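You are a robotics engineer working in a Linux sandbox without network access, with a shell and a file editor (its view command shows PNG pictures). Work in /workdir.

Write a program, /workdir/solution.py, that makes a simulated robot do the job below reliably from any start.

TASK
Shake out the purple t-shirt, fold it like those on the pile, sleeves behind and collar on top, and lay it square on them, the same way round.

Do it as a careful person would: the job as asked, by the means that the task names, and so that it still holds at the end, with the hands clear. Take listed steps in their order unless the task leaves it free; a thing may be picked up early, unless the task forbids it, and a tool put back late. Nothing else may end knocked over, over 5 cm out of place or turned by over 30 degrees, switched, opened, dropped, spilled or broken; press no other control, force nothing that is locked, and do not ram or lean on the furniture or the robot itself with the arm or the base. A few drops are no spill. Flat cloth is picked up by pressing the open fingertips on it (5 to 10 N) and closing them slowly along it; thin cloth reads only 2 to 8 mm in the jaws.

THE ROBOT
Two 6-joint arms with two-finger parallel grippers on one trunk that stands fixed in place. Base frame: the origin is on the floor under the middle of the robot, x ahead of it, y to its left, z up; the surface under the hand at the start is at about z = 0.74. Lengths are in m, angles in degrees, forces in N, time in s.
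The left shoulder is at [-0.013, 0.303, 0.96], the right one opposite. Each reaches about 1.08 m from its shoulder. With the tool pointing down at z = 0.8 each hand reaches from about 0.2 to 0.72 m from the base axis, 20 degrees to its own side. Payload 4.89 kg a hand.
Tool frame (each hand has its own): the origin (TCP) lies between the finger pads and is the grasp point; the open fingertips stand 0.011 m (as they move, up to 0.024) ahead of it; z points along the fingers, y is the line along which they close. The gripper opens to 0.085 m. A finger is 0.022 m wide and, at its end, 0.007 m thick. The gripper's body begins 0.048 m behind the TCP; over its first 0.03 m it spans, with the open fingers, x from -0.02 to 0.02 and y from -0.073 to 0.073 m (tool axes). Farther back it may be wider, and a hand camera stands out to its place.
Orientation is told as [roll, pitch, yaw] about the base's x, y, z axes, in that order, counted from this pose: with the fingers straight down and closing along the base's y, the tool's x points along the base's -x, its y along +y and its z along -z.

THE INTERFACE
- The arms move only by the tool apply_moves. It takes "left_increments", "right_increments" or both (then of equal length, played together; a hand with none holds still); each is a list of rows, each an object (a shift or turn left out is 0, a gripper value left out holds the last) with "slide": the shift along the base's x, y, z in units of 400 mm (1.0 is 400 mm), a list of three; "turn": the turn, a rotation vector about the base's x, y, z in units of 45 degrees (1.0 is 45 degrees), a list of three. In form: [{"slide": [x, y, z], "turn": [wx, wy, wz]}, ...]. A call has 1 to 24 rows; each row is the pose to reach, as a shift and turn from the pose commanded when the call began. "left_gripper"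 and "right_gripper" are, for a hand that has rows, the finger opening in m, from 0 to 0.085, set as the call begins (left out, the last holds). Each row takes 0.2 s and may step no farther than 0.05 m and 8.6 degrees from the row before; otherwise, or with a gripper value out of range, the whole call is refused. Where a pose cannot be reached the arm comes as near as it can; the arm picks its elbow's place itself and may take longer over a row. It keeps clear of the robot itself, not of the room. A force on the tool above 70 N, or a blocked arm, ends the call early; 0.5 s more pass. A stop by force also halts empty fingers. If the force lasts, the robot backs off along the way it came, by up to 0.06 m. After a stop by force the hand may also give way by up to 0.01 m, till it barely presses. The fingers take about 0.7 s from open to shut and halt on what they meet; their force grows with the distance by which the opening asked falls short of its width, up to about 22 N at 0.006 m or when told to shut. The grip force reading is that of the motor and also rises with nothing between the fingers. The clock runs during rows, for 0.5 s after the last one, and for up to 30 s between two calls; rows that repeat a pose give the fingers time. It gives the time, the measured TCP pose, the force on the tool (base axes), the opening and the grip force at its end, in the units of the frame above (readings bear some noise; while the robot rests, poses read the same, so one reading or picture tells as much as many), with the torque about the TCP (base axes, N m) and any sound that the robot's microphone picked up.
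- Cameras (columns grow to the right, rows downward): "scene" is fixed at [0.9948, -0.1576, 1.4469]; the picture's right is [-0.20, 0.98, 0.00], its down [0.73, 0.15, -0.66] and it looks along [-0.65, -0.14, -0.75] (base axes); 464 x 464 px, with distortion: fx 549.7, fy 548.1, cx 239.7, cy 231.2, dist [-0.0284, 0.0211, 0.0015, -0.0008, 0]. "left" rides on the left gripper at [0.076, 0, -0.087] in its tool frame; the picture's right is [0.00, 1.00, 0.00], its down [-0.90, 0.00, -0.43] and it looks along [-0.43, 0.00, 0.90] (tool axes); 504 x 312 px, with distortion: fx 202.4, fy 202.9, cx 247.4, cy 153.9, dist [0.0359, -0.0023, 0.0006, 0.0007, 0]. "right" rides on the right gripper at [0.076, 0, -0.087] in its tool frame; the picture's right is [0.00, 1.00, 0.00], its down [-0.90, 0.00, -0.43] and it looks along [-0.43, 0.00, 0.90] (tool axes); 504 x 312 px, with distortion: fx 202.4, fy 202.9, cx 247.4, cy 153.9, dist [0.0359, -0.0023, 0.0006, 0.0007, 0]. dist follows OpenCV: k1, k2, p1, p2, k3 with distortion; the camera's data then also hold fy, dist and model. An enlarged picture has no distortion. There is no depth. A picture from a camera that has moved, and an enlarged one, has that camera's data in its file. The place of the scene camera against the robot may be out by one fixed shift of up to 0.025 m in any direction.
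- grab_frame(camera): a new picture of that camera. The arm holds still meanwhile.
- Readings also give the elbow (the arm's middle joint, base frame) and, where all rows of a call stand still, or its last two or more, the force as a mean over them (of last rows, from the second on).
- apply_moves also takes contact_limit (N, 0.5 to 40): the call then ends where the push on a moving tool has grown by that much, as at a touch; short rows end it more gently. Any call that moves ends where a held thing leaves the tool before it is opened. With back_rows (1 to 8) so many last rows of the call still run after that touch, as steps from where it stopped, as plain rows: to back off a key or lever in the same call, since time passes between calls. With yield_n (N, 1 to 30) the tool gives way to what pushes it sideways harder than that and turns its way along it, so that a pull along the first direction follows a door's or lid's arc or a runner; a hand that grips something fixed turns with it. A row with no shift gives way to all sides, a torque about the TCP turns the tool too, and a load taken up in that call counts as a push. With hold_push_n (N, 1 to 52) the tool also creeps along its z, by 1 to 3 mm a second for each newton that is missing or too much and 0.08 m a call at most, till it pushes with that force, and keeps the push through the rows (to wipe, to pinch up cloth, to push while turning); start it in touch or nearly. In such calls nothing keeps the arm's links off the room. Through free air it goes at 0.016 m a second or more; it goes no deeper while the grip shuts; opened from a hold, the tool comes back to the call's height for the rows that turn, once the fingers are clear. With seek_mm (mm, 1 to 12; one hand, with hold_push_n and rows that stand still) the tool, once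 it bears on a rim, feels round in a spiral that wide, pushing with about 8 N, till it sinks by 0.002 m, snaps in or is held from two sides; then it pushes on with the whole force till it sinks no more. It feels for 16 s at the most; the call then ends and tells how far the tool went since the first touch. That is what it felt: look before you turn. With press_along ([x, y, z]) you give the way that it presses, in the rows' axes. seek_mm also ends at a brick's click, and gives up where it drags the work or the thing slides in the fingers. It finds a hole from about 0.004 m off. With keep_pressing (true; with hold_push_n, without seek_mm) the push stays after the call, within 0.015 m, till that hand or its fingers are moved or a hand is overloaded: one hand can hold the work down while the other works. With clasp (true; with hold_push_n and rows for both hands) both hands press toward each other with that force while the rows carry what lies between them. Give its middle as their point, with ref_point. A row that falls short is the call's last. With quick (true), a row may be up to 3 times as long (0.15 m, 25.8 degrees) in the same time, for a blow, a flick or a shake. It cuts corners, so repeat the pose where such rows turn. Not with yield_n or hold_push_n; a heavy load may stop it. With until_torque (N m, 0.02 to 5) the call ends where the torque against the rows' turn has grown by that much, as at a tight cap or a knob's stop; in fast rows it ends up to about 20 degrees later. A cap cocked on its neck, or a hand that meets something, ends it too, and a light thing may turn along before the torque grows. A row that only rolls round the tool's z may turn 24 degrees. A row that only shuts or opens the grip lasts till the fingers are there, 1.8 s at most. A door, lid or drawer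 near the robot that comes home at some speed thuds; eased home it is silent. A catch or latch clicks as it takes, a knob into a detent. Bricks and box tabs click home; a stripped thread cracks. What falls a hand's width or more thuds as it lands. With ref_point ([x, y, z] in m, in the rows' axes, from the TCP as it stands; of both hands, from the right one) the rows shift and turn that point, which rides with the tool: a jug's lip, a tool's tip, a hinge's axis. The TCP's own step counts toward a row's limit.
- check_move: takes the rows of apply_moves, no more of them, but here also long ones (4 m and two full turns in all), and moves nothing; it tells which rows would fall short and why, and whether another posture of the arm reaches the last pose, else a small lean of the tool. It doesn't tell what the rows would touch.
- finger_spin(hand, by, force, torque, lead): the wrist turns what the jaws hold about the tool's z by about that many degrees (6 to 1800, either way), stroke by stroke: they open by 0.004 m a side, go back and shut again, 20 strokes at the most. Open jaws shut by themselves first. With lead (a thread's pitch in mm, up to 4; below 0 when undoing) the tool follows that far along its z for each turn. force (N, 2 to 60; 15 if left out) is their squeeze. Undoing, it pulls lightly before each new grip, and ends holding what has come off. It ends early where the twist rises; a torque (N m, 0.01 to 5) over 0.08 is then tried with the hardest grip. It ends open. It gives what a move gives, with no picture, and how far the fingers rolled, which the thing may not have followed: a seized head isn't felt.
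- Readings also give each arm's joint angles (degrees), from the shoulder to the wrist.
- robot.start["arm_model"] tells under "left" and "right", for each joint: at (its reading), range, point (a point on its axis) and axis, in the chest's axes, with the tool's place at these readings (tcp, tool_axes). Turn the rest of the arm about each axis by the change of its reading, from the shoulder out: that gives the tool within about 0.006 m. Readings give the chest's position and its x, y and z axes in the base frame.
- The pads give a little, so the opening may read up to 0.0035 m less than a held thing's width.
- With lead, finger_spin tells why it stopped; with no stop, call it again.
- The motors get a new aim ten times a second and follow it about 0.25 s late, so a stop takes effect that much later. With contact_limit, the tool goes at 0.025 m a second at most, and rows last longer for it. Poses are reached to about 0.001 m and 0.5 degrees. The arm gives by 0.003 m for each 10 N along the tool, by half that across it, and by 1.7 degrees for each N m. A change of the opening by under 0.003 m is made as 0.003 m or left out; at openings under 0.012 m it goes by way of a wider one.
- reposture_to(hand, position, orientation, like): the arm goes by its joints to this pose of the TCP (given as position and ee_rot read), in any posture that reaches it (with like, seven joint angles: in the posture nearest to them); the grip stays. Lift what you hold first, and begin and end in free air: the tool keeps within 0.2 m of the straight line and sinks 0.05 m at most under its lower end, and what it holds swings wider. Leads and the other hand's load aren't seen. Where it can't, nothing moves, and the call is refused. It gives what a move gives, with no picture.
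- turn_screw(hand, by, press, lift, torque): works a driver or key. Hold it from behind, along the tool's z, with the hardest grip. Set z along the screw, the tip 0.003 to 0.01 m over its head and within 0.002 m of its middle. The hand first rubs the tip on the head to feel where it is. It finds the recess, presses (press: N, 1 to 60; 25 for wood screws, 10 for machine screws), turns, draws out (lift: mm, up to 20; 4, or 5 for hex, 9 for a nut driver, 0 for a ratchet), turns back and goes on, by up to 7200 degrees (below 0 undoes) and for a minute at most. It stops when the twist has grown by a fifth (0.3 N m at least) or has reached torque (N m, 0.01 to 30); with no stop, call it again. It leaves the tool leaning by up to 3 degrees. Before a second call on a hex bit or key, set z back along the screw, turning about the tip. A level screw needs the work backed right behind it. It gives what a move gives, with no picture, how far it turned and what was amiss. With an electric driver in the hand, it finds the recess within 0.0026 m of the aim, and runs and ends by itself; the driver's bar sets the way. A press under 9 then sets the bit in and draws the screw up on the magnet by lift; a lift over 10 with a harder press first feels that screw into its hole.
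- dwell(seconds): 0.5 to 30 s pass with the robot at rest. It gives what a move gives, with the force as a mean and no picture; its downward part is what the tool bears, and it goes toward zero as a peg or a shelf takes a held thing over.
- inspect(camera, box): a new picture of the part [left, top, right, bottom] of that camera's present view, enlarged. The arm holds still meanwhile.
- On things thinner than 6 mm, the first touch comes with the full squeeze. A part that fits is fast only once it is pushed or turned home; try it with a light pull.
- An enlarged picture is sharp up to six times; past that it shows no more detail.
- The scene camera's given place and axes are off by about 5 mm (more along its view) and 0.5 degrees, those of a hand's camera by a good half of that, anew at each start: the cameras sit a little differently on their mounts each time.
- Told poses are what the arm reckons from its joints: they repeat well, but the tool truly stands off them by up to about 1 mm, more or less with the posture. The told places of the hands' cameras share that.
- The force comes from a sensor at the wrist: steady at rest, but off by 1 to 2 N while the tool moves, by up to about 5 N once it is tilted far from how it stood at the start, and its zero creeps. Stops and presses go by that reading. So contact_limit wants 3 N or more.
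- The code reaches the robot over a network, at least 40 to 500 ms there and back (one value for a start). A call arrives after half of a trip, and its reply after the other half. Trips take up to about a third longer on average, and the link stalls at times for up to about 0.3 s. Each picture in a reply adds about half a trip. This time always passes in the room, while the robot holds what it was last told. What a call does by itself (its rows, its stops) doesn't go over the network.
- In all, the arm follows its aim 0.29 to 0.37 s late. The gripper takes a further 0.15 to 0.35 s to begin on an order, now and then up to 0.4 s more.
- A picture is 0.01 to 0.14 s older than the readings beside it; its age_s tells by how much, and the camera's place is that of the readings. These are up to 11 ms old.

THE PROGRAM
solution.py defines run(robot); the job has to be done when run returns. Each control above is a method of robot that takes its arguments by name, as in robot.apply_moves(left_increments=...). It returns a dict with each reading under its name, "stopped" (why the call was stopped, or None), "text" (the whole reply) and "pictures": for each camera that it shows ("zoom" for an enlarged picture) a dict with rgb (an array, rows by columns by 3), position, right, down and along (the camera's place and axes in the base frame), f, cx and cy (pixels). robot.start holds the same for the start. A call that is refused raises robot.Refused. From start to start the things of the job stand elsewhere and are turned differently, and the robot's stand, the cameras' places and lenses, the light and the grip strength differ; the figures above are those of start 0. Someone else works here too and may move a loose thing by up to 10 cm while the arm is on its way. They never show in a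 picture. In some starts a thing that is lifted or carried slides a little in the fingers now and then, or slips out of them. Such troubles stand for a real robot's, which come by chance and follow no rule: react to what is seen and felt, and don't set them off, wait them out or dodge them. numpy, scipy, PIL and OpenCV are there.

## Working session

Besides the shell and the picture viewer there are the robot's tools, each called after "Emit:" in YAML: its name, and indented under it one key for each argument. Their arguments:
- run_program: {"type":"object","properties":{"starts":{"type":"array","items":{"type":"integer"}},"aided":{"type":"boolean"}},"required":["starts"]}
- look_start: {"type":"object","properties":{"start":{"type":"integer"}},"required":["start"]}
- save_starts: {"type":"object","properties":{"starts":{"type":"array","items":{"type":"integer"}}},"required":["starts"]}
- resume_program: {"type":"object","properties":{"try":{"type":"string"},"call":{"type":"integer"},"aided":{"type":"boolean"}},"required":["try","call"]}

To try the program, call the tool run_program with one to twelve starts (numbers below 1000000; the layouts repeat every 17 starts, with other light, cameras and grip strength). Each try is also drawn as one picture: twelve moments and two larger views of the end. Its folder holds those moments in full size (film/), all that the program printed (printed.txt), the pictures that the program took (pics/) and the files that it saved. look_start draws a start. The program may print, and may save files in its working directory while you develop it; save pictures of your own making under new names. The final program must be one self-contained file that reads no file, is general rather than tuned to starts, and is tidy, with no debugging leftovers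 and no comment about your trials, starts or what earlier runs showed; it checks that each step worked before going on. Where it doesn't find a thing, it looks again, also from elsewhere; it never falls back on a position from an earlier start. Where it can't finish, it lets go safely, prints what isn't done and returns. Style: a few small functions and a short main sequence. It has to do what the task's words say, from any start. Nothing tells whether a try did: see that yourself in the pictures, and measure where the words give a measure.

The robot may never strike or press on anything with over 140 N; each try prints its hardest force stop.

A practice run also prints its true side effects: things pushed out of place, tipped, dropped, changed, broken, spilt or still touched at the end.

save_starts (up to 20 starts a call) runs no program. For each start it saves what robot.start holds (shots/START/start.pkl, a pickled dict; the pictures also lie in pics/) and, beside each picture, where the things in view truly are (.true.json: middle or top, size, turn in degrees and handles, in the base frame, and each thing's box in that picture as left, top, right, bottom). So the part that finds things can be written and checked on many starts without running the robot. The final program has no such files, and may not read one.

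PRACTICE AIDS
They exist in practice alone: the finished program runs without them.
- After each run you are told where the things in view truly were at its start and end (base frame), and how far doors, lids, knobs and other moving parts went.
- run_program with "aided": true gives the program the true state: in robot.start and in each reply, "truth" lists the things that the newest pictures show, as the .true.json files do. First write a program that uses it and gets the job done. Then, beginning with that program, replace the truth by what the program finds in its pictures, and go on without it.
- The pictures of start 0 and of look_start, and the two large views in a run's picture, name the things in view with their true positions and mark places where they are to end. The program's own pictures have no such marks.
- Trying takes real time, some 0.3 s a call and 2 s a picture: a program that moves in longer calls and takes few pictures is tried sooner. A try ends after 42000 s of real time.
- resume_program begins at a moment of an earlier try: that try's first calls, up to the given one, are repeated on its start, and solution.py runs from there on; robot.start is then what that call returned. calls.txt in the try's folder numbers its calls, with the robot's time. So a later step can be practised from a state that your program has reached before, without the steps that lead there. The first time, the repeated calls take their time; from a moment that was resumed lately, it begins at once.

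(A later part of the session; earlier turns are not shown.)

```bash
cd /workdir; cat dev/c3_spread.py
```

```text
# ---------------------------------------------------------------- the shape of a t-shirt
# In a shirt's frame the origin is the middle of the hem and y points to the collar.

def polyline(*corners, spacing=0.015):
    return np.vstack([np.linspace(a, b, max(2, int(norm(np.subtract(b, a)) / spacing))) for a, b in zip(corners, corners[1:])])


HEM = polyline((-0.14, 0), (0.14, 0))
HEM_END = np.vstack([HEM, mirrored(polyline((HALF_WIDTH, 0.02), (HALF_WIDTH, 0.11)))])
FLANK = polyline((HALF_WIDTH, 0.02), (HALF_WIDTH, 0.22))
SHOULDERS = mirrored(polyline((0, 0.43), (0.03, 0.435), (0.052, 0.445), (0.075, 0.433), (0.125, 0.406), spacing=0.008))


def gaps(cloth, frame, shape):
    """How far each point of a shape lies outside the cloth."""
    return ndimage.map_coordinates(cloth.gap, ((frame.world(shape) - GRID[0, 0]) / CELL).T, order=1, mode="nearest")


def fit(cloth, frame, shape):
    """The frame near this one in which the shape lies best on the cloth's outline."""
    def moved(change):
        return Frame(frame.origin + change[:2], frame.angle + 300 * change[2])

    best = optimize.least_squares(lambda change: np.r_[gaps(cloth, moved(change), shape), 0.15 * change],
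                                  np.zeros(3), loss="soft_l1", f_scale=0.003, x_scale=0.01)
    return moved(best.x)


def find_hem(cloth):
    """The frame of the likeliest hem, a straight edge of the shirt's width between square corners, and its misfit."""
    def misfit(frame):
        hollow = above(gaps(cloth, frame, HEM_END * [0.8, 0.8] + [0, 0.03]), 0)
        x, y = frame.local(cloth.outline).T
        stray = above(abs(x[y < 0.1]).max(initial=0), 0.19) + above(-y.min(), 0.03)
        return np.minimum(abs(gaps(cloth, frame, HEM_END)), 0.03).mean() + hollow.mean() + 0.2 * stray

    guesses = [Frame((a + b) / 2, angle(b - a) + 90) for a, b in itertools.permutations(cloth.corners, 2)
               if 0.22 < norm(b - a) < 0.36]
    frames = [fit(cloth, frame, HEM_END) for frame in sorted(guesses, key=misfit)[:5]]
    return min(((frame, misfit(frame)) for frame in frames), key=lambda found: found[1], default=(None, 1))


def flat_frame(cloth, hem, slack):
    """The shirt's frame if it lies flat and open with both sleeves out, within limits times the slack; else None."""
    x, y = hem.local(cloth.outline).T
    short = LENGTH - y[abs(x) < 0.08].max()
    body = np.vstack([mirrored(FLANK[:-3]), HEM, SHOULDERS - [0, short]])
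    frame = fit(cloth, hem, body)
    misfit = abs(gaps(cloth, frame, body))
    sleeves = min(x[y > 0.2].max(initial=0), -x[y > 0.2].min(initial=0))
    if max(abs(short) / 0.025, misfit.mean() / 0.0034, np.percentile(misfit, 95) / 0.011) < slack and sleeves > 0.175:
        return frame


def tip_spot(cloth, tip, depth=0.016):
    """Where to pinch a tip of the outline, and the direction into the cloth."""
    inward = unit(cloth.points[norm(cloth.points - tip) < 0.05].mean(0) - tip)
    return tip + depth * inward, inward


def hem_corner(cloth, frame, side):
    points = frame.local(cloth.outline)
    points = points[points[:, 1] < 0.12]
    return points[np.argmax(points @ [side, -1])]


# ---------------------------------------------------------------- shaking out

def strain(hand, points, height):
    """A rough cost of having this hand at these points."""
    away, other = norm(points - BASE[hand][:2]), norm(points - BASE[hand][:2] * [1, -1])
    reach = np.hypot(away, height - BASE[hand][2])
    return 100 * above(reach, 0.85) + 3000 * above(reach, 1.05) + 500 * above(0.33, away) + 500 * above(0.47, other)


def pair_strain(left, right, height=0):
    crossing = abs(line_turn(left, right))
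    return strain("left", left, height) + strain("right", right, height) + 0.1 * above(crossing, 45) + 3 * above(crossing, 85)


def either_way(first, second):
    return np.minimum(pair_strain(first, second), pair_strain(second, first))


def placements(table, footprint, cost):
    """For each direction, the frame on the free top that costs least: [(cost, frame)], best first."""
    found = []
    for degrees in np.arange(0, 360, 10) + table.frame.angle:
        frame = Frame([0, 0], degrees)

        def where(point):
            return table.spots + frame.world(point)

        crowding = at(table.crowding, table.spots[:, None] + frame.world(footprint))
        costs = 1500 * crowding.max(1) + 3000 * crowding.mean(1) + cost(where, degrees)
        costs += 30 * norm(where(footprint.mean(0)) - table.frame.world([-0.04, 0.26]))
        found.append((costs.min(), Frame(table.spots[costs.argmin()], degrees)))
    return sorted(found, key=lambda option: option[0])


def lay_ways(held, frame, offsets, drop, turn=0):
    """Ways that lift the held points till the cloth hangs free, shake it, and lay it down along the frame's y."""
    top, start = drop + 0.05, frame.world([0, 1.08 * drop])
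    middle = held.mean(0)
    ways = []
    for point, offset in zip(held, offsets):
        arm = angle(point - middle)
        radius = np.linspace(0.95 * norm(point - middle), 0.92 * abs(offset), 4)
        way = [waypoint(middle + radius[0] * heading(arm), 0.13)]
        way += [waypoint(middle + k / 3 * (start - middle) + radius[k] * heading(arm + k / 3 * turn),
                         top * share, turn=k / 3 * turn) for k, share in ((1, 0.7), (2, 0.95), (3, 1))]
        way += [waypoint(way[-1][:2], top + 0.09, turn=turn)]
        way += [waypoint(frame.world([taut * offset, short * drop]), 0.012 + high * drop, turn=turn)
                for short, high, taut in zip((1.08, 0.82, 0.49, 0.2, 0), V["profile"], (0.94, 0.97, 0.98, 1, 1))]
        ways.append(way)
    return ways


def draw_out(arms, table, cloth):
    """Lifts the shirt by a tip and lays it down in a line, so that its farthest corner shows at the other end."""
    def routes(hands, held):
        def cost(where, _):
            near, far = where([0, 0]), where([0, 0.48])
            inland = table.frame.local(where([0, 0.3]))[:, 1]
            return strain(hands[0], near, 0) + strain(hands[0], where([0, 0.54]), 0.6) + either_way(near, far) + 2000 * above(0.19, inland)

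        for extra, frame in placements(table, mirrored(polyline((0.03, -0.02), (0.11, 0.25), (0.08, 0.48), spacing=0.06)), cost)[:3]:
            yield extra, lay_ways(held, frame, [0], 0.5), frame

    tips = cloth.outline[::4]
    slimness = np.array([-np.sum(norm(cloth.points[::4] - tip) < 0.06) / 700 for tip in tips])
    score = slimness + 1.5 * norm(tips - cloth.points.mean(0)) - 5 * at(table.crowding, tips) + 0.01 * RANDOM.normal(size=len(tips))
    for _ in range(4):
        tip = tips[score.argmax()]
        plan = plan_carry([tip_spot(cloth, tip)], routes, table.relief)
        if plan:
            return lay(arms, table, plan, 0.5, thickness=0.012)
        score[norm(tips - tip) < 0.06] = -np.inf


def lay_strain(where, x, drop):
    """A rough cost of a lay with the left hand this far to the left and the right hand opposite."""
    return sum(pair_strain(where([x, y]), where([-x, y]), height) for y, height in ((0, 0), (1.08 * drop, drop + 0.1)))


def plan_two_handed(table, spots, drop, half, places, sides=(1, -1), bite=0.04):
    """Lays the cloth from two spots, held 2 * half apart, at one of places(x of the left hand).
    Side +1 puts the first spot on the left of the frame's y."""
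    def routes(hands, held):
        first = SIDE[hands[0]]
        options = [(cost, frame, side) for side in sides for cost, frame in places(side * first * half)]
        for cost, frame, side in sorted(options, key=lambda option: option[0]):
            offsets = [side * half, -side * half]
            turn = line_turn(*frame.world([[offsets[0], 0], [offsets[1], 0]])[::first]) - line_turn(*held[::first])
            turn += wrap(angle(side * frame.x) - angle(held[0] - held[1]) - turn)
            yield cost, lay_ways(held, frame, offsets, drop, turn), frame

    return plan_carry(spots, routes, table.relief, bite)


def folding_places(table, side):
    """Where the shirt can be laid, with the left hand on this side of it, and then folded: [(cost, frame)]."""
    def cost(where, degrees):
        laying = lay_strain(where, 0.135 * side, 0.44)
        halving = np.min([sum(pair_strain(where([x, y]), where([-x, y])) for y in (-0.02, 0.39)) for x in (0.07, -0.07)], 0)
        sides = sum(np.minimum(either_way(where([0.15 * side, 0]), where([0.21 * side, 0.32])), 30) for side in (1, -1))
        return laying + halving + sides + V["turn_cost"] * above(abs(wrap(degrees + 180 - table.pile.angle)), 25)

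    def sequel(laid):
        frames = [Frame(laid.world(drift), laid.angle) for drift in mirrored([[0.015, 0], [0.015, -0.03]])]
        halvings = [plan_half_fold(table, frame, [[0.066, 0.42], [-0.066, 0.42]]) for frame in frames]
        return sum(0.08 * plan.cost if plan else 120 for plan in halvings)

    footprint = mirrored(polyline((0, -0.035), (0.175, -0.03), (0.175, 0.2), (0.225, 0.32), (0.07, 0.435), (0, 0.435), spacing=0.06))
    return [(rough + sequel(frame), frame) for rough, frame in placements(table, footprint, cost)[:6]]


def lay(arms, table, plan, drop, thickness, stroke=0.0):
    """Carries out a lay; gives the frame along which the cloth was laid, or None."""
    if plan and arms.carry(plan, thickness, stroke=stroke, shake_at=4):
        table.shirt_at = plan.note[0].world([0, drop / 2])
        return plan.note[0]


def lay_by_tips(arms, table, cloth, tips, sides=(1, -1)):
    """Hangs the shirt from two tips of its outline."""
    spots = [tip_spot(cloth, tip) for tip in tips]
    half = 0.49 * norm(spots[0][0] - spots[1][0]) - 0.018
    footprint = mirrored(polyline((0, -0.02), (half + 0.02, -0.02), (half * 0.8, 0.33), (0, 0.36), spacing=0.07))

    def places(x):
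        return placements(table, footprint, lambda where, _: lay_strain(where, x, 0.34))[:3]

    if half > 0.11:
        return lay(arms, table, plan_two_handed(table, spots, 0.34, half, places, sides), 0.3, thickness=0.008, stroke=-0.03)


def far_tips(cloth, laid):
    """The tip that hung lowest, and the one farthest from it."""
    first = cloth.corners[np.argmax(laid.local(cloth.corners)[:, 1])]
    return first, cloth.corners[np.argmax(norm(cloth.corners - first))]


def sleeve_tips(cloth, hem):
    points = cloth.outline[hem.local(cloth.outline)[:, 1] > 0.2]
    return [points[np.argmax(hem.local(points) @ [side, 0.3])] for side in (1, -1)]


def lay_by_hem(arms, table, cloth, hem, face_up):
    """Hangs the shirt from the corners of its hem and lays it on its face where both hands can fold it."""
    P = V["flip_pinch" if face_up else "hem_pinch"]
    corners = np.array([hem_corner(cloth, hem, side) for side in (1, -1)])
    inward = unit(np.array(P["inward"], float))
    spots = [(hem.world(corner + np.multiply(P["inset"], [-side, 1])), hem.world(inward * [-side, 1]) - hem.origin)
             for corner, side in zip(corners, (1, -1))]
    half = HALF_WIDTH - 0.002 - P["inset"][0] - inward[0] * P["bite"] / 2
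    plan = plan_two_handed(table, spots, 0.44, half, lambda x: table.folding_places[np.sign(x)], [-1 if face_up else 1], P["bite"])
    return lay(arms, table, plan, 0.42, thickness=0.004, stroke=P["stroke"])


def shake_out(arms, table):
    """Lays the shirt down again and again till it lies flat on its face; gives what is seen then, and its frame."""
    laid, history = None, []
    for _ in range(16):
        cloth = find(arms, "purple", table.shirt_at, 0.006)
        table.shirt_at = cloth.points.mean(0)
        hem, misfit = find_hem(cloth)
        face_up = len(cloth.emblem) * CELL ** 2 > 0.002
        if misfit < 0.009 and not face_up and history[-1:] in (["hem"], ["flip"]):
            flat = flat_frame(cloth, hem, min(0.7 + 0.3 * max(history.count("hem"), 1), 1.7))
            if flat:
                return cloth, flat
        tangled = history[-1:] == ["tips"] and cloth.area < 0.055 or history[-3:] == ["tips"] * 3
        if misfit < 0.009 and face_up and V["flip"] == "sleeves" and history[-2:] != ["sleeves"] * 2:
            step, laid = "sleeves", lay_by_tips(arms, table, cloth, sleeve_tips(cloth, hem), [1])
        elif misfit < 0.009 and history[-3:] not in (["hem"] * 3, ["flip"] * 3) and (laid or history[-1:] != ["hem"]):
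            step, laid = "flip" if face_up else "hem", lay_by_hem(arms, table, cloth, hem, face_up)
        elif laid and not tangled:
            step, laid = "tips", lay_by_tips(arms, table, cloth, far_tips(cloth, laid))
        else:
            step, laid = "draw", draw_out(arms, table, cloth)
        history.append(step)
    raise Unfinished("the shirt could not be spread flat")
```

```bash
cd /workdir; cat dev/c4_fold.py; cat dev/hook.py; cat /tmp/b18.py; cat dev/b.py
```

```text
# ---------------------------------------------------------------- folding

FOLD_LINE = 0.092


def arc(start, end, top, height, lean):
    """A way that turns cloth over from one point to another."""
    return [waypoint(start + k * (end - start), 0.004 + k * height + top * (1 - abs(2 * k - 1) ** 1.5),
                     k * lean * unit(end - start)) for k in np.arange(1, 7) / 6]


def follow(arms, cloth, frame, side):
    """Looks at the shirt again and finds its frame by the part of the outline that was left alone."""
    still = frame.local(cloth.outline[::4])
    still = still[side * still[:, 0] < 0.04]
    now = find(arms, "purple", frame.world([0, LENGTH / 2]), 0.008)
    shifts = [0, now.points.mean(0) - cloth.points.mean(0)]
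    frames = [fit(now, Frame(frame.origin + shift, frame.angle), still) for shift in shifts]
    frame = min(frames, key=lambda found: abs(gaps(now, found, still)).mean())
    if abs(gaps(now, frame, still)).mean() > 0.008:
        raise Spoiled("the shirt slid out of shape")
    return now, frame


def flap_spot(cloth, frame, side, zone):
    """Where to take hold of a side's hem corner or sleeve, and how far that part sticks out over the fold line."""
    points = frame.local(cloth.outline) * [side, 1]
    points = points[points[:, 1] < 0.14] if zone == "hem" else points[points[:, 1] >= 0.22]
    excess = points[:, 0].max() - FOLD_LINE
    if zone == "hem":
        points = points[points[:, 0] > FOLD_LINE + 0.5 * excess] if excess > 0 else points
        return points[np.argmax(points @ [1, -0.7])] + [-0.01, 0.012], excess
    return points[points[:, 0] > FOLD_LINE + excess - 0.012].mean(0) - [0.01, 0], excess


def plan_side_fold(table, frame, side, spots, layer=0, bite=0.03):
    """Turns the cloth at these spots, given as if on the left side, over that side's fold line."""
    def routes(hands, held):
        ways = []
        for point, (x, y) in zip(held, frame.local(held) * [side, 1]):
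            sleeve = y > 0.15
            goal = [side * min(2 * FOLD_LINE + V["slack"] - x, 0.06 if len(spots) == 2 or not sleeve else V["reach"]), y if sleeve else 0.012]
            top = max(0.7 * (x - FOLD_LINE), 0.03 if len(spots) == 2 or not sleeve else V["top"])
            ways.append(arc(point, frame.world(goal), top, V["sleeve_z"][layer] if sleeve else V["hem_z"], V["sleeve_lean" if sleeve else "hem_lean"]))
        yield 0, ways

    return plan_carry([(frame.world([side * x, y]), -side * frame.x) for x, y in spots], routes, table.relief, bite)


def fold_sides(arms, table, cloth, frame):
    """Folds both sides with their sleeves onto the back; gives what is seen then, and the frame."""
    for layer, side in enumerate(sorted((1, -1), key=lambda side: side * frame.x @ table.frame.y)):
        bite = V["side_bite"]
        for zones in V["order"]:
            spots, excesses = zip(*[flap_spot(cloth, frame, side, zone) for zone in zones])
            plan = plan_side_fold(table, frame, side, spots, layer, bite) if min(excesses) > 0.02 else None
            if plan:
                bite = bite if arms.carry(plan, stroke=V["side_stroke"]) else 0.042
                cloth, frame = follow(arms, cloth, frame, side)
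    return cloth, frame


def strip_frame(cloth, frame):
    """The frame of a shirt whose sides are folded in, from the middles of its two ends."""
    x, y = frame.local(cloth.points).T
    ends = [frame.world([np.percentile(x[abs(y - y.min() - place) < 0.03], [2, 98]).mean(), y.min() + place]) for place in (0.06, 0.34)]
    frame = Frame(ends[0], angle(ends[1] - ends[0]))
    return Frame(frame.world([0, np.percentile(frame.local(cloth.points)[:, 1], 1) - 0.004]), frame.angle)


def plan_half_fold(table, frame, spots):
    def routes(hands, held):
        yield 0, [arc(point, frame.world([x, y - V["half_travel"]]), V["half_top"], V["half_z"], V["half_lean"]) for point, (x, y) in zip(held, frame.local(held))]

    return plan_carry([(frame.world(spot), -frame.y) for spot in spots], routes, table.relief, V["half_bite"])


def fold_in_half(arms, table, cloth, frame):
    """Brings the shoulders over to the hem, so that the collar and the print face up."""
    for depth in V["half_depth"] + np.array([0, 0.007, 0.015]):
        frame = strip_frame(cloth, frame)
        x, y = frame.local(cloth.points).T
        plans = (plan_half_fold(table, frame, [[place, y[abs(x - place) < 0.008].max() - depth] for place in (half, -half)])
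                 for half in (0.066, 0.074))
        held = arms.carry(next(filter(None, plans), None), thickness=0.006, force=9, stroke=V["half_stroke"])
        cloth = find(arms, "purple", frame.world([0, LENGTH / (4 if held else 2)]), 0.014)
        length = np.ptp(frame.local(cloth.outline)[:, 1])
        if length < 0.27:
            return cloth
        if length < np.ptp(y) - 0.03:
            break
    raise Spoiled("the shirt could not be folded in half")


# ---------------------------------------------------------------- laying it on the pile

def plan_move(table, package, goal, size, inward, pull):
    """Lifts the folded shirt by the edge from which a direction leads in, and lays it on the goal.
    pull: (distance left, height) along the way's end, for a hold 0.16 from the far edge; the first is the carrying height."""
    def way(hand, local, turn, stop):
        scale, low = (size / 2 @ abs(inward) - local @ inward) / 0.16, pull[-1][1]
        start, back = goal.world(pull[0][0] * inward), goal.world(inward) - goal.origin
        points = [waypoint(package.world(local + 0.02 * inward), 0.07)]
        for k in (0.1, 0.3, 0.55, 0.8, 1):
            frame = Frame(package.origin + k * (start - package.origin), package.angle + k * turn)
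            points.append(waypoint(frame.world(local + 0.03 * (1 - k) * inward), min(0.12 + 0.4 * k, low + scale * (pull[0][1] - low)), turn=k * turn))
        for short, height in pull[1:]:
            if hand == "left" and short < stop:
                short, height = stop, np.interp(stop, *np.transpose(pull[::-1]))
            points.append(waypoint(goal.world(local + short * scale * inward), low + scale * (height - low),
                                   -V["stack_lean"] * back * (1 - short / pull[1][0] * 0.7), turn))
        return points

    def routes(hands, held):
        least = wrap(goal.angle - package.angle)
        for stop in (0, 0.025, 0.045, 0.065):
            for turn in [least] + [least - 360 * np.sign(least)] * int(abs(least) > 130):
                yield abs(turn) / 4 + V["stop_cost"] * stop, [way(hand, local, turn, stop) for hand, local in zip(hands, package.local(held))]

    spots = [end * left_of(inward) * (size / 2 - 0.022) - inward * (size / 2 - V["stack_bite"] / 2 + 0.006) for end in (1, -1)]
    spots = np.minimum(spots, [1, size[1] / 2 - 0.045])
    return plan_carry([(package.world(spot), package.world(inward) - package.origin) for spot in spots], routes, table.relief, V["stack_bite"])


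def staging_place(table):
    """A place beside the pile where a folded shirt lies the same way round and both hands reach it."""
    frame = Frame([0, 0], table.pile.angle)
    crowding = at(table.crowding, table.spots[:, None] + frame.world(mirrored([[0.1, 0.12], [0.1, 0], [0.1, -0.12]])))
    cost = 3000 * crowding.max(1) + 100 * norm(table.spots - table.pile.world([0.3, 0]))
    cost += pair_strain(*(table.spots + frame.world([-0.08, y]) for y in (-0.09, 0.09)))
    return Frame(table.spots[cost.argmin()], frame.angle)


def plan_staging(table, package, goal, size):
    plans = [plan_move(table, package, goal, size, inward, [(0.11, 0.11), (0.06, 0.07), (0.025, 0.04), (0, 0.025)])
             for inward in np.array([[1.0, 0], [-1, 0], [0, 1]])]
    return min(filter(None, plans), key=lambda plan: plan.cost, default=None)


def plan_stacking(table, package, size):
    """Lifts the folded shirt by one edge onto the pile."""
    goal = Frame(table.pile.world(V["offset"]), table.pile.angle)
    plans = (plan_move(table, package, goal, size, np.array(inward, float), pull) for inward, pull in V["edges"])
    return next(filter(None, plans), None)


def stack(arms, table, cloth):
    for _ in range(4):
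        package, size = rectangle(cloth)
        table.find_pile(arms)
        place = staging_place(table)
        plan, staged = plan_stacking(table, package, size), plan_stacking(table, place, size)
        if staged and (plan is None or plan.cost > staged.cost + 250) and (move := plan_staging(table, package, place, size)):
            arms.carry(move, thickness=0.014, force=12, stroke=-V["stack_stroke"])
            package = place
        elif arms.carry(plan, thickness=0.014, force=12, stroke=-V["stack_stroke"], slow_from=V["slow_from"]):
            return find(arms, "purple", table.pile.origin, PILE_HEIGHT + 0.014, height=0.36)
        cloth = find(arms, "purple", package.origin, 0.014)
    raise Spoiled("the folded shirt could not be taken to the pile")


def run(robot):
    arms = Arms(robot)
    try:
        table = Table(arms)
        table.folding_places = {side: folding_places(table, side) for side in (1, -1)}
        cloth, frame = shake_out(arms, table)
        cloth, frame = fold_sides(arms, table, cloth, frame)
        cloth = fold_in_half(arms, table, cloth, frame)
        rectangle(stack(arms, table, cloth))
    except Unfinished as reason:
        print("Not done:", reason)
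    arms.travel({}, opening=0.085)


# ================= development hook
import sys, time, traceback
_PART = [(0.24, 0.12), (0.16, 0.125), (0.11, 0.16), (0.068, 0.163), (0.04, 0.115), (0.015, 0.084), (0, 0.067)]
V = dict(order=[["hem", "sleeve"], ["sleeve"], ["hem"], ["sleeve"], ["hem"]], reach=0.03, top=0.075, turn_cost=0.25, pinch_wait=1,
         lay_wait=5, lay_step=0.045, profile=(1.03, 0.64, 0.26, 0.06, 0), flip="sleeves",
         hem_pinch=dict(inward=[1, 0], inset=[0.010, 0.014], bite=0.028, stroke=-0.02),
         flip_pinch=dict(inward=[0, 1], inset=[0.014, 0.010], bite=0.028, stroke=0.03),
         side_bite=0.03, side_stroke=0.02, slack=0.01, hem_z=0.014, hem_lean=10, sleeve_z=(0.024, 0.034), sleeve_lean=30,
         half_travel=0.40, half_top=0.15, half_z=0.038, half_bite=0.04, half_lean=40, half_depth=0.015, half_stroke=0.025,
         edges=[([1, 0], _PART)], offset=[0, 0.003], stack_bite=0.05, stack_lean=40, stack_stroke=0.02, slow_from=9, stop_cost=12000, cap=400)
_log = open("log.txt", "w"); _poses = open("poses.txt", "w"); _S = SimpleNamespace(k=0, arms=None, pic=None, truth=None, tag="", cpu=time.process_time())
def _r(x): return np.round(np.asarray(x, float), 3).tolist()
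def say(*a):
    print(f"{_S.arms.reading['clock']:6.1f}" if _S.arms else "", *a, file=_log, flush=True)
class _Robot:
    def __init__(s, r): s.r, s.start, s.n, s.Refused = r, r.start, 0, r.Refused
    def apply_moves(s, **a):
        out = s.r.apply_moves(**a); s.n += 1
        if out["stopped"]: say("   STOP", s.n, str(out["stopped"])[:150])
        for l in out.get("text", "").split("\n"):
            if "as far as" in l or "short" in l: say("   SHORT", s.n, l[:220])
        print(s.n, out["clock"], len(a.get("left_increments") or a["right_increments"]), *[k for k in ("quick", "hold_push_n") if k in a], *[(h[0], _r(out[h + "_position"]), out[h + "_ee_rot"], out[h + "_gripper_width"], out.get(h + "_joint angles")) for h in SIDE], file=_poses, flush=True)
        f = max(np.linalg.norm(out[h + "_ft_force"]) for h in SIDE)
        if f > 20: say("   FORCE", s.n, round(f))
        if out["clock"] > V["cap"]: V["cap"] = 1e9; raise Unfinished("cap")
        return out
    def grab_frame(s, **a):
        out = s.r.grab_frame(**a); s.n += 1; _S.pic = out["pictures"][a["camera"]]; _S.truth = out.get("truth"); return out
def _ortho(p, c, z, half=.33, res=.0015, frame=None):
    g = np.stack(np.meshgrid(np.arange(half, -half, -res), np.arange(half, -half, -res)), -1)
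    ray = np.dstack([Frame(c, frame or 0).world(g), np.full(g.shape[:2], TABLE + z)]) - p["position"]
    d = np.maximum(ray @ p["along"], 1e-3); x, y = ray @ p["right"] / d, ray @ p["down"] / d
    k1, k2, p1, p2, k3 = p.get("dist", np.zeros(5)); r2 = np.minimum(x * x + y * y, 4); q = 1 + r2 * (k1 + r2 * k2)
    return cv2.remap(np.ascontiguousarray(p["rgb"]), np.float32(p["f"] * x * q + p["cx"]), np.float32(p.get("fy", p["f"]) * y * q + p["cy"]), cv2.INTER_CUBIC)[..., ::-1]
def peek(arms):
    say("  peek call", arms.robot.n)
    for c in ("scene", "left", "right"):
        cv2.imwrite(f"p_{c}.png", np.asarray(arms.robot.grab_frame(camera=c)["pictures"][c]["rgb"])[..., ::-1])
    return True
def _wrap(name, after=None, owner=None):
    f = getattr(owner, name) if owner else globals()[name]
    def g(*a, **k):
        if name in _TAGS: _S.tag = _TAGS[name]; say(name, "call", _S.arms.robot.n)
        out = f(*a, **k)
        if after: after(out, *a, **k)
        return out
    setattr(owner, name, g) if owner else globals().__setitem__(name, g)
_TAGS = dict(draw_out="draw", lay_by_tips="tips", lay_by_hem="hem", fold_sides="side", fold_in_half="half", plan_staging="staged", plan_stacking="placed")
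def _found(c, arms, colour, centre, level, height=None):
    if colour == "purple":
        _S.k += 1; cv2.imwrite(f"v{_S.k:02d}_{_S.tag}.png", _ortho(_S.pic, c.points.mean(0), level))
    t = [t for t in _S.truth or [] if colour in t["name"] and "shirt" in t["name"]]
    say("  see", colour, _S.k, "call", arms.robot.n, _r(c.points.mean(0)), "area", round(c.area, 4), "emblem", round(len(c.emblem) * .04), "whole", c.whole, *[{k: v for k, v in x.items() if k not in ("name", "box")} for x in t[:1]])
    if colour == "purple" and _S.tag in ("placed", "staged", "half"):
        cv2.imwrite(f"w{_S.k:02d}_{_S.tag}.png", _ortho(_S.pic, _S.table.pile.origin if _S.tag == "placed" else c.points.mean(0), level, .18, .0008, _S.table.pile.angle))
def _plan(p, spots, *a, **k):
    if any(f.name == "sequel" for f in traceback.extract_stack()): return
    cpu = time.process_time(); _S.cpu, d = cpu, cpu - _S.cpu
    say("  plan", _r([s[0] for s in spots]), p and (round(p.cost), [(_r(n.origin), round(n.angle)) for n in p.note]), "cpu", round(d, 1))
    for h, path in (p.paths.items() if p else []):
        say("     ", h, "closing", round(p.pinches[h].closing), "from", _r(path[0]), "to", _r(path[-1]), "leans", np.round(norm(path[:, 3:5])).astype(int).tolist())
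def _pinched(ok, arms, plan, *a):
    say("  pinch", ok, *[(h, arms.reading[h + "_gripper_width"], _r((arms.pose(h) - plan.paths[h][0])[:3]), _r(arms.reading[h + "_ft_force"])) for h in plan.paths])
_release = Arms.release
def _rel(self, plan, *a, **k):
    say("  release", *[(h, self.reading[h + "_gripper_width"], _r((self.pose(h) - p[-1])[:3])) for h, p in plan.paths.items()]); return _release(self, plan, *a, **k)
Arms.release = _rel
for _n in _TAGS: _wrap(_n)
_wrap("find", _found); _wrap("plan_carry", _plan); _wrap("pinch", _pinched, Arms)
_wrap("travel", lambda ok, arms, goals, *a, **k: ok or say("   TRAVEL FAILED", {h: (_r(g), _r(arms.pose(h))) for h, g in goals.items()}), Arms)
_wrap("find_hem", lambda o, c: say("  hem", o[0] and (_r(o[0].origin), round(o[0].angle)), round(o[1], 4)))
_wrap("plan_travel", lambda o, *a: (o.tight > .04 or len(o.route) > 4) and say("   route", len(o.route), "tight", round(o.tight, 3), "cost", round(o.cost)))
_wrap("strip_frame", lambda o, c, f: say("  strip", _r(o.origin), round(o.angle, 1), [_r(np.percentile(p[abs(p[:, 1] - y) < .01, 0], [0, 100])) for p in [o.local(c.points)] for y in (.02, .1, .2, .3, .37) if (abs(p[:, 1] - y) < .01).any()]))
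_wrap("flat_frame", lambda o, c, h, k: say("  flat", o and (_r(o.origin), round(o.angle)), _r(np.ptp(h.local(c.outline), axis=0))))
_wrap("rectangle", lambda o, c: say("  rect", _r(o[0].origin), round(o[0].angle, 1), _r(o[1]), "extent", _r([o[0].local(c.outline).min(0), o[0].local(c.outline).max(0)])))
_wrap("flap_spot", lambda o, c, f, s, z: o[1] > .02 and say("  flap", s, z, _r(o[0]), round(o[1], 3)))
_wrap("follow", lambda o, *a: say("  frame", _r(o[1].origin), round(o[1].angle, 1)))
_wrap("set_pile", lambda o, t, c: setattr(_S, "table", t), Table)
_init = Arms.__init__
def _ini(self, robot): _init(self, robot); _S.arms = self
Arms.__init__ = _ini
_run = run
def run(robot):
    sc = robot.start["pictures"]["scene"]
    V.update(VARIANTS.get(str(round(float(sc["f"]) + float(sc["position"][0]), 3)), {})); say(V)
    try: _run(_Robot(robot))
    except Exception:
        say(traceback.format_exc()); print("CRASH", traceback.format_exc()[-300:])
    say("end")
import sys; sys.path.insert(0,'/workdir/dev'); import b
PART=[(0.24, 0.12), (0.16, 0.125), (0.11, 0.16), (0.068, 0.163), (0.04, 0.115), (0.015, 0.084), (0, 0.067)]
FULL=[(0.22,0.228),(0.16,0.228),(0.15,0.205),(0.10,0.18),(0.05,0.135),(0.02,0.097),(0,0.067)]
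P=dict(edges=[([1,0],PART)],slow_from=9); F=dict(edges=[([1,0],FULL)],slow_from=8); E=dict(edges=[([0,1],FULL),([1,0],FULL)],slow_from=8)
T=dict(profile=(1.05,0.78,0.44,0.16,0)); H=dict(flip="hem")
b_=dict(hem_lean=0,side_stroke=.035); c_=dict(hem_lean=35,side_stroke=.01,hem_z=.02); d_=dict(side_stroke=0,hem_lean=20,sleeve_lean=40)
h1=dict(half_top=.12,half_travel=.405); h2=dict(half_top=.18,half_travel=.395)
V={34:{**P,**T},46:{**F,**H,**b_},205:{**E,**H,**T,**c_,**h1},44:{**P,**d_,**h2},30:{**F,**T,**c_},32:{**E,**b_,**h2},
33:{**P,**H,**b_,**h1},38:{**F,**T,**d_},42:{**P,**H,**T,**c_,**h2},74:{**F,**h1},37:{**P,**T,**H},41:{**F,**d_,**h2}}
for v in V.values(): v['cap']=420
b.build(V)
import sys; sys.path.insert(0,'/workdir/dev'); import mk
F=['c1_arms.py','c2_see.py','c3_spread.py','c4_fold.py','hook.py']
def build(V={},extra=[]): mk.build(F+extra,V)
if __name__=='__main__': build()
```

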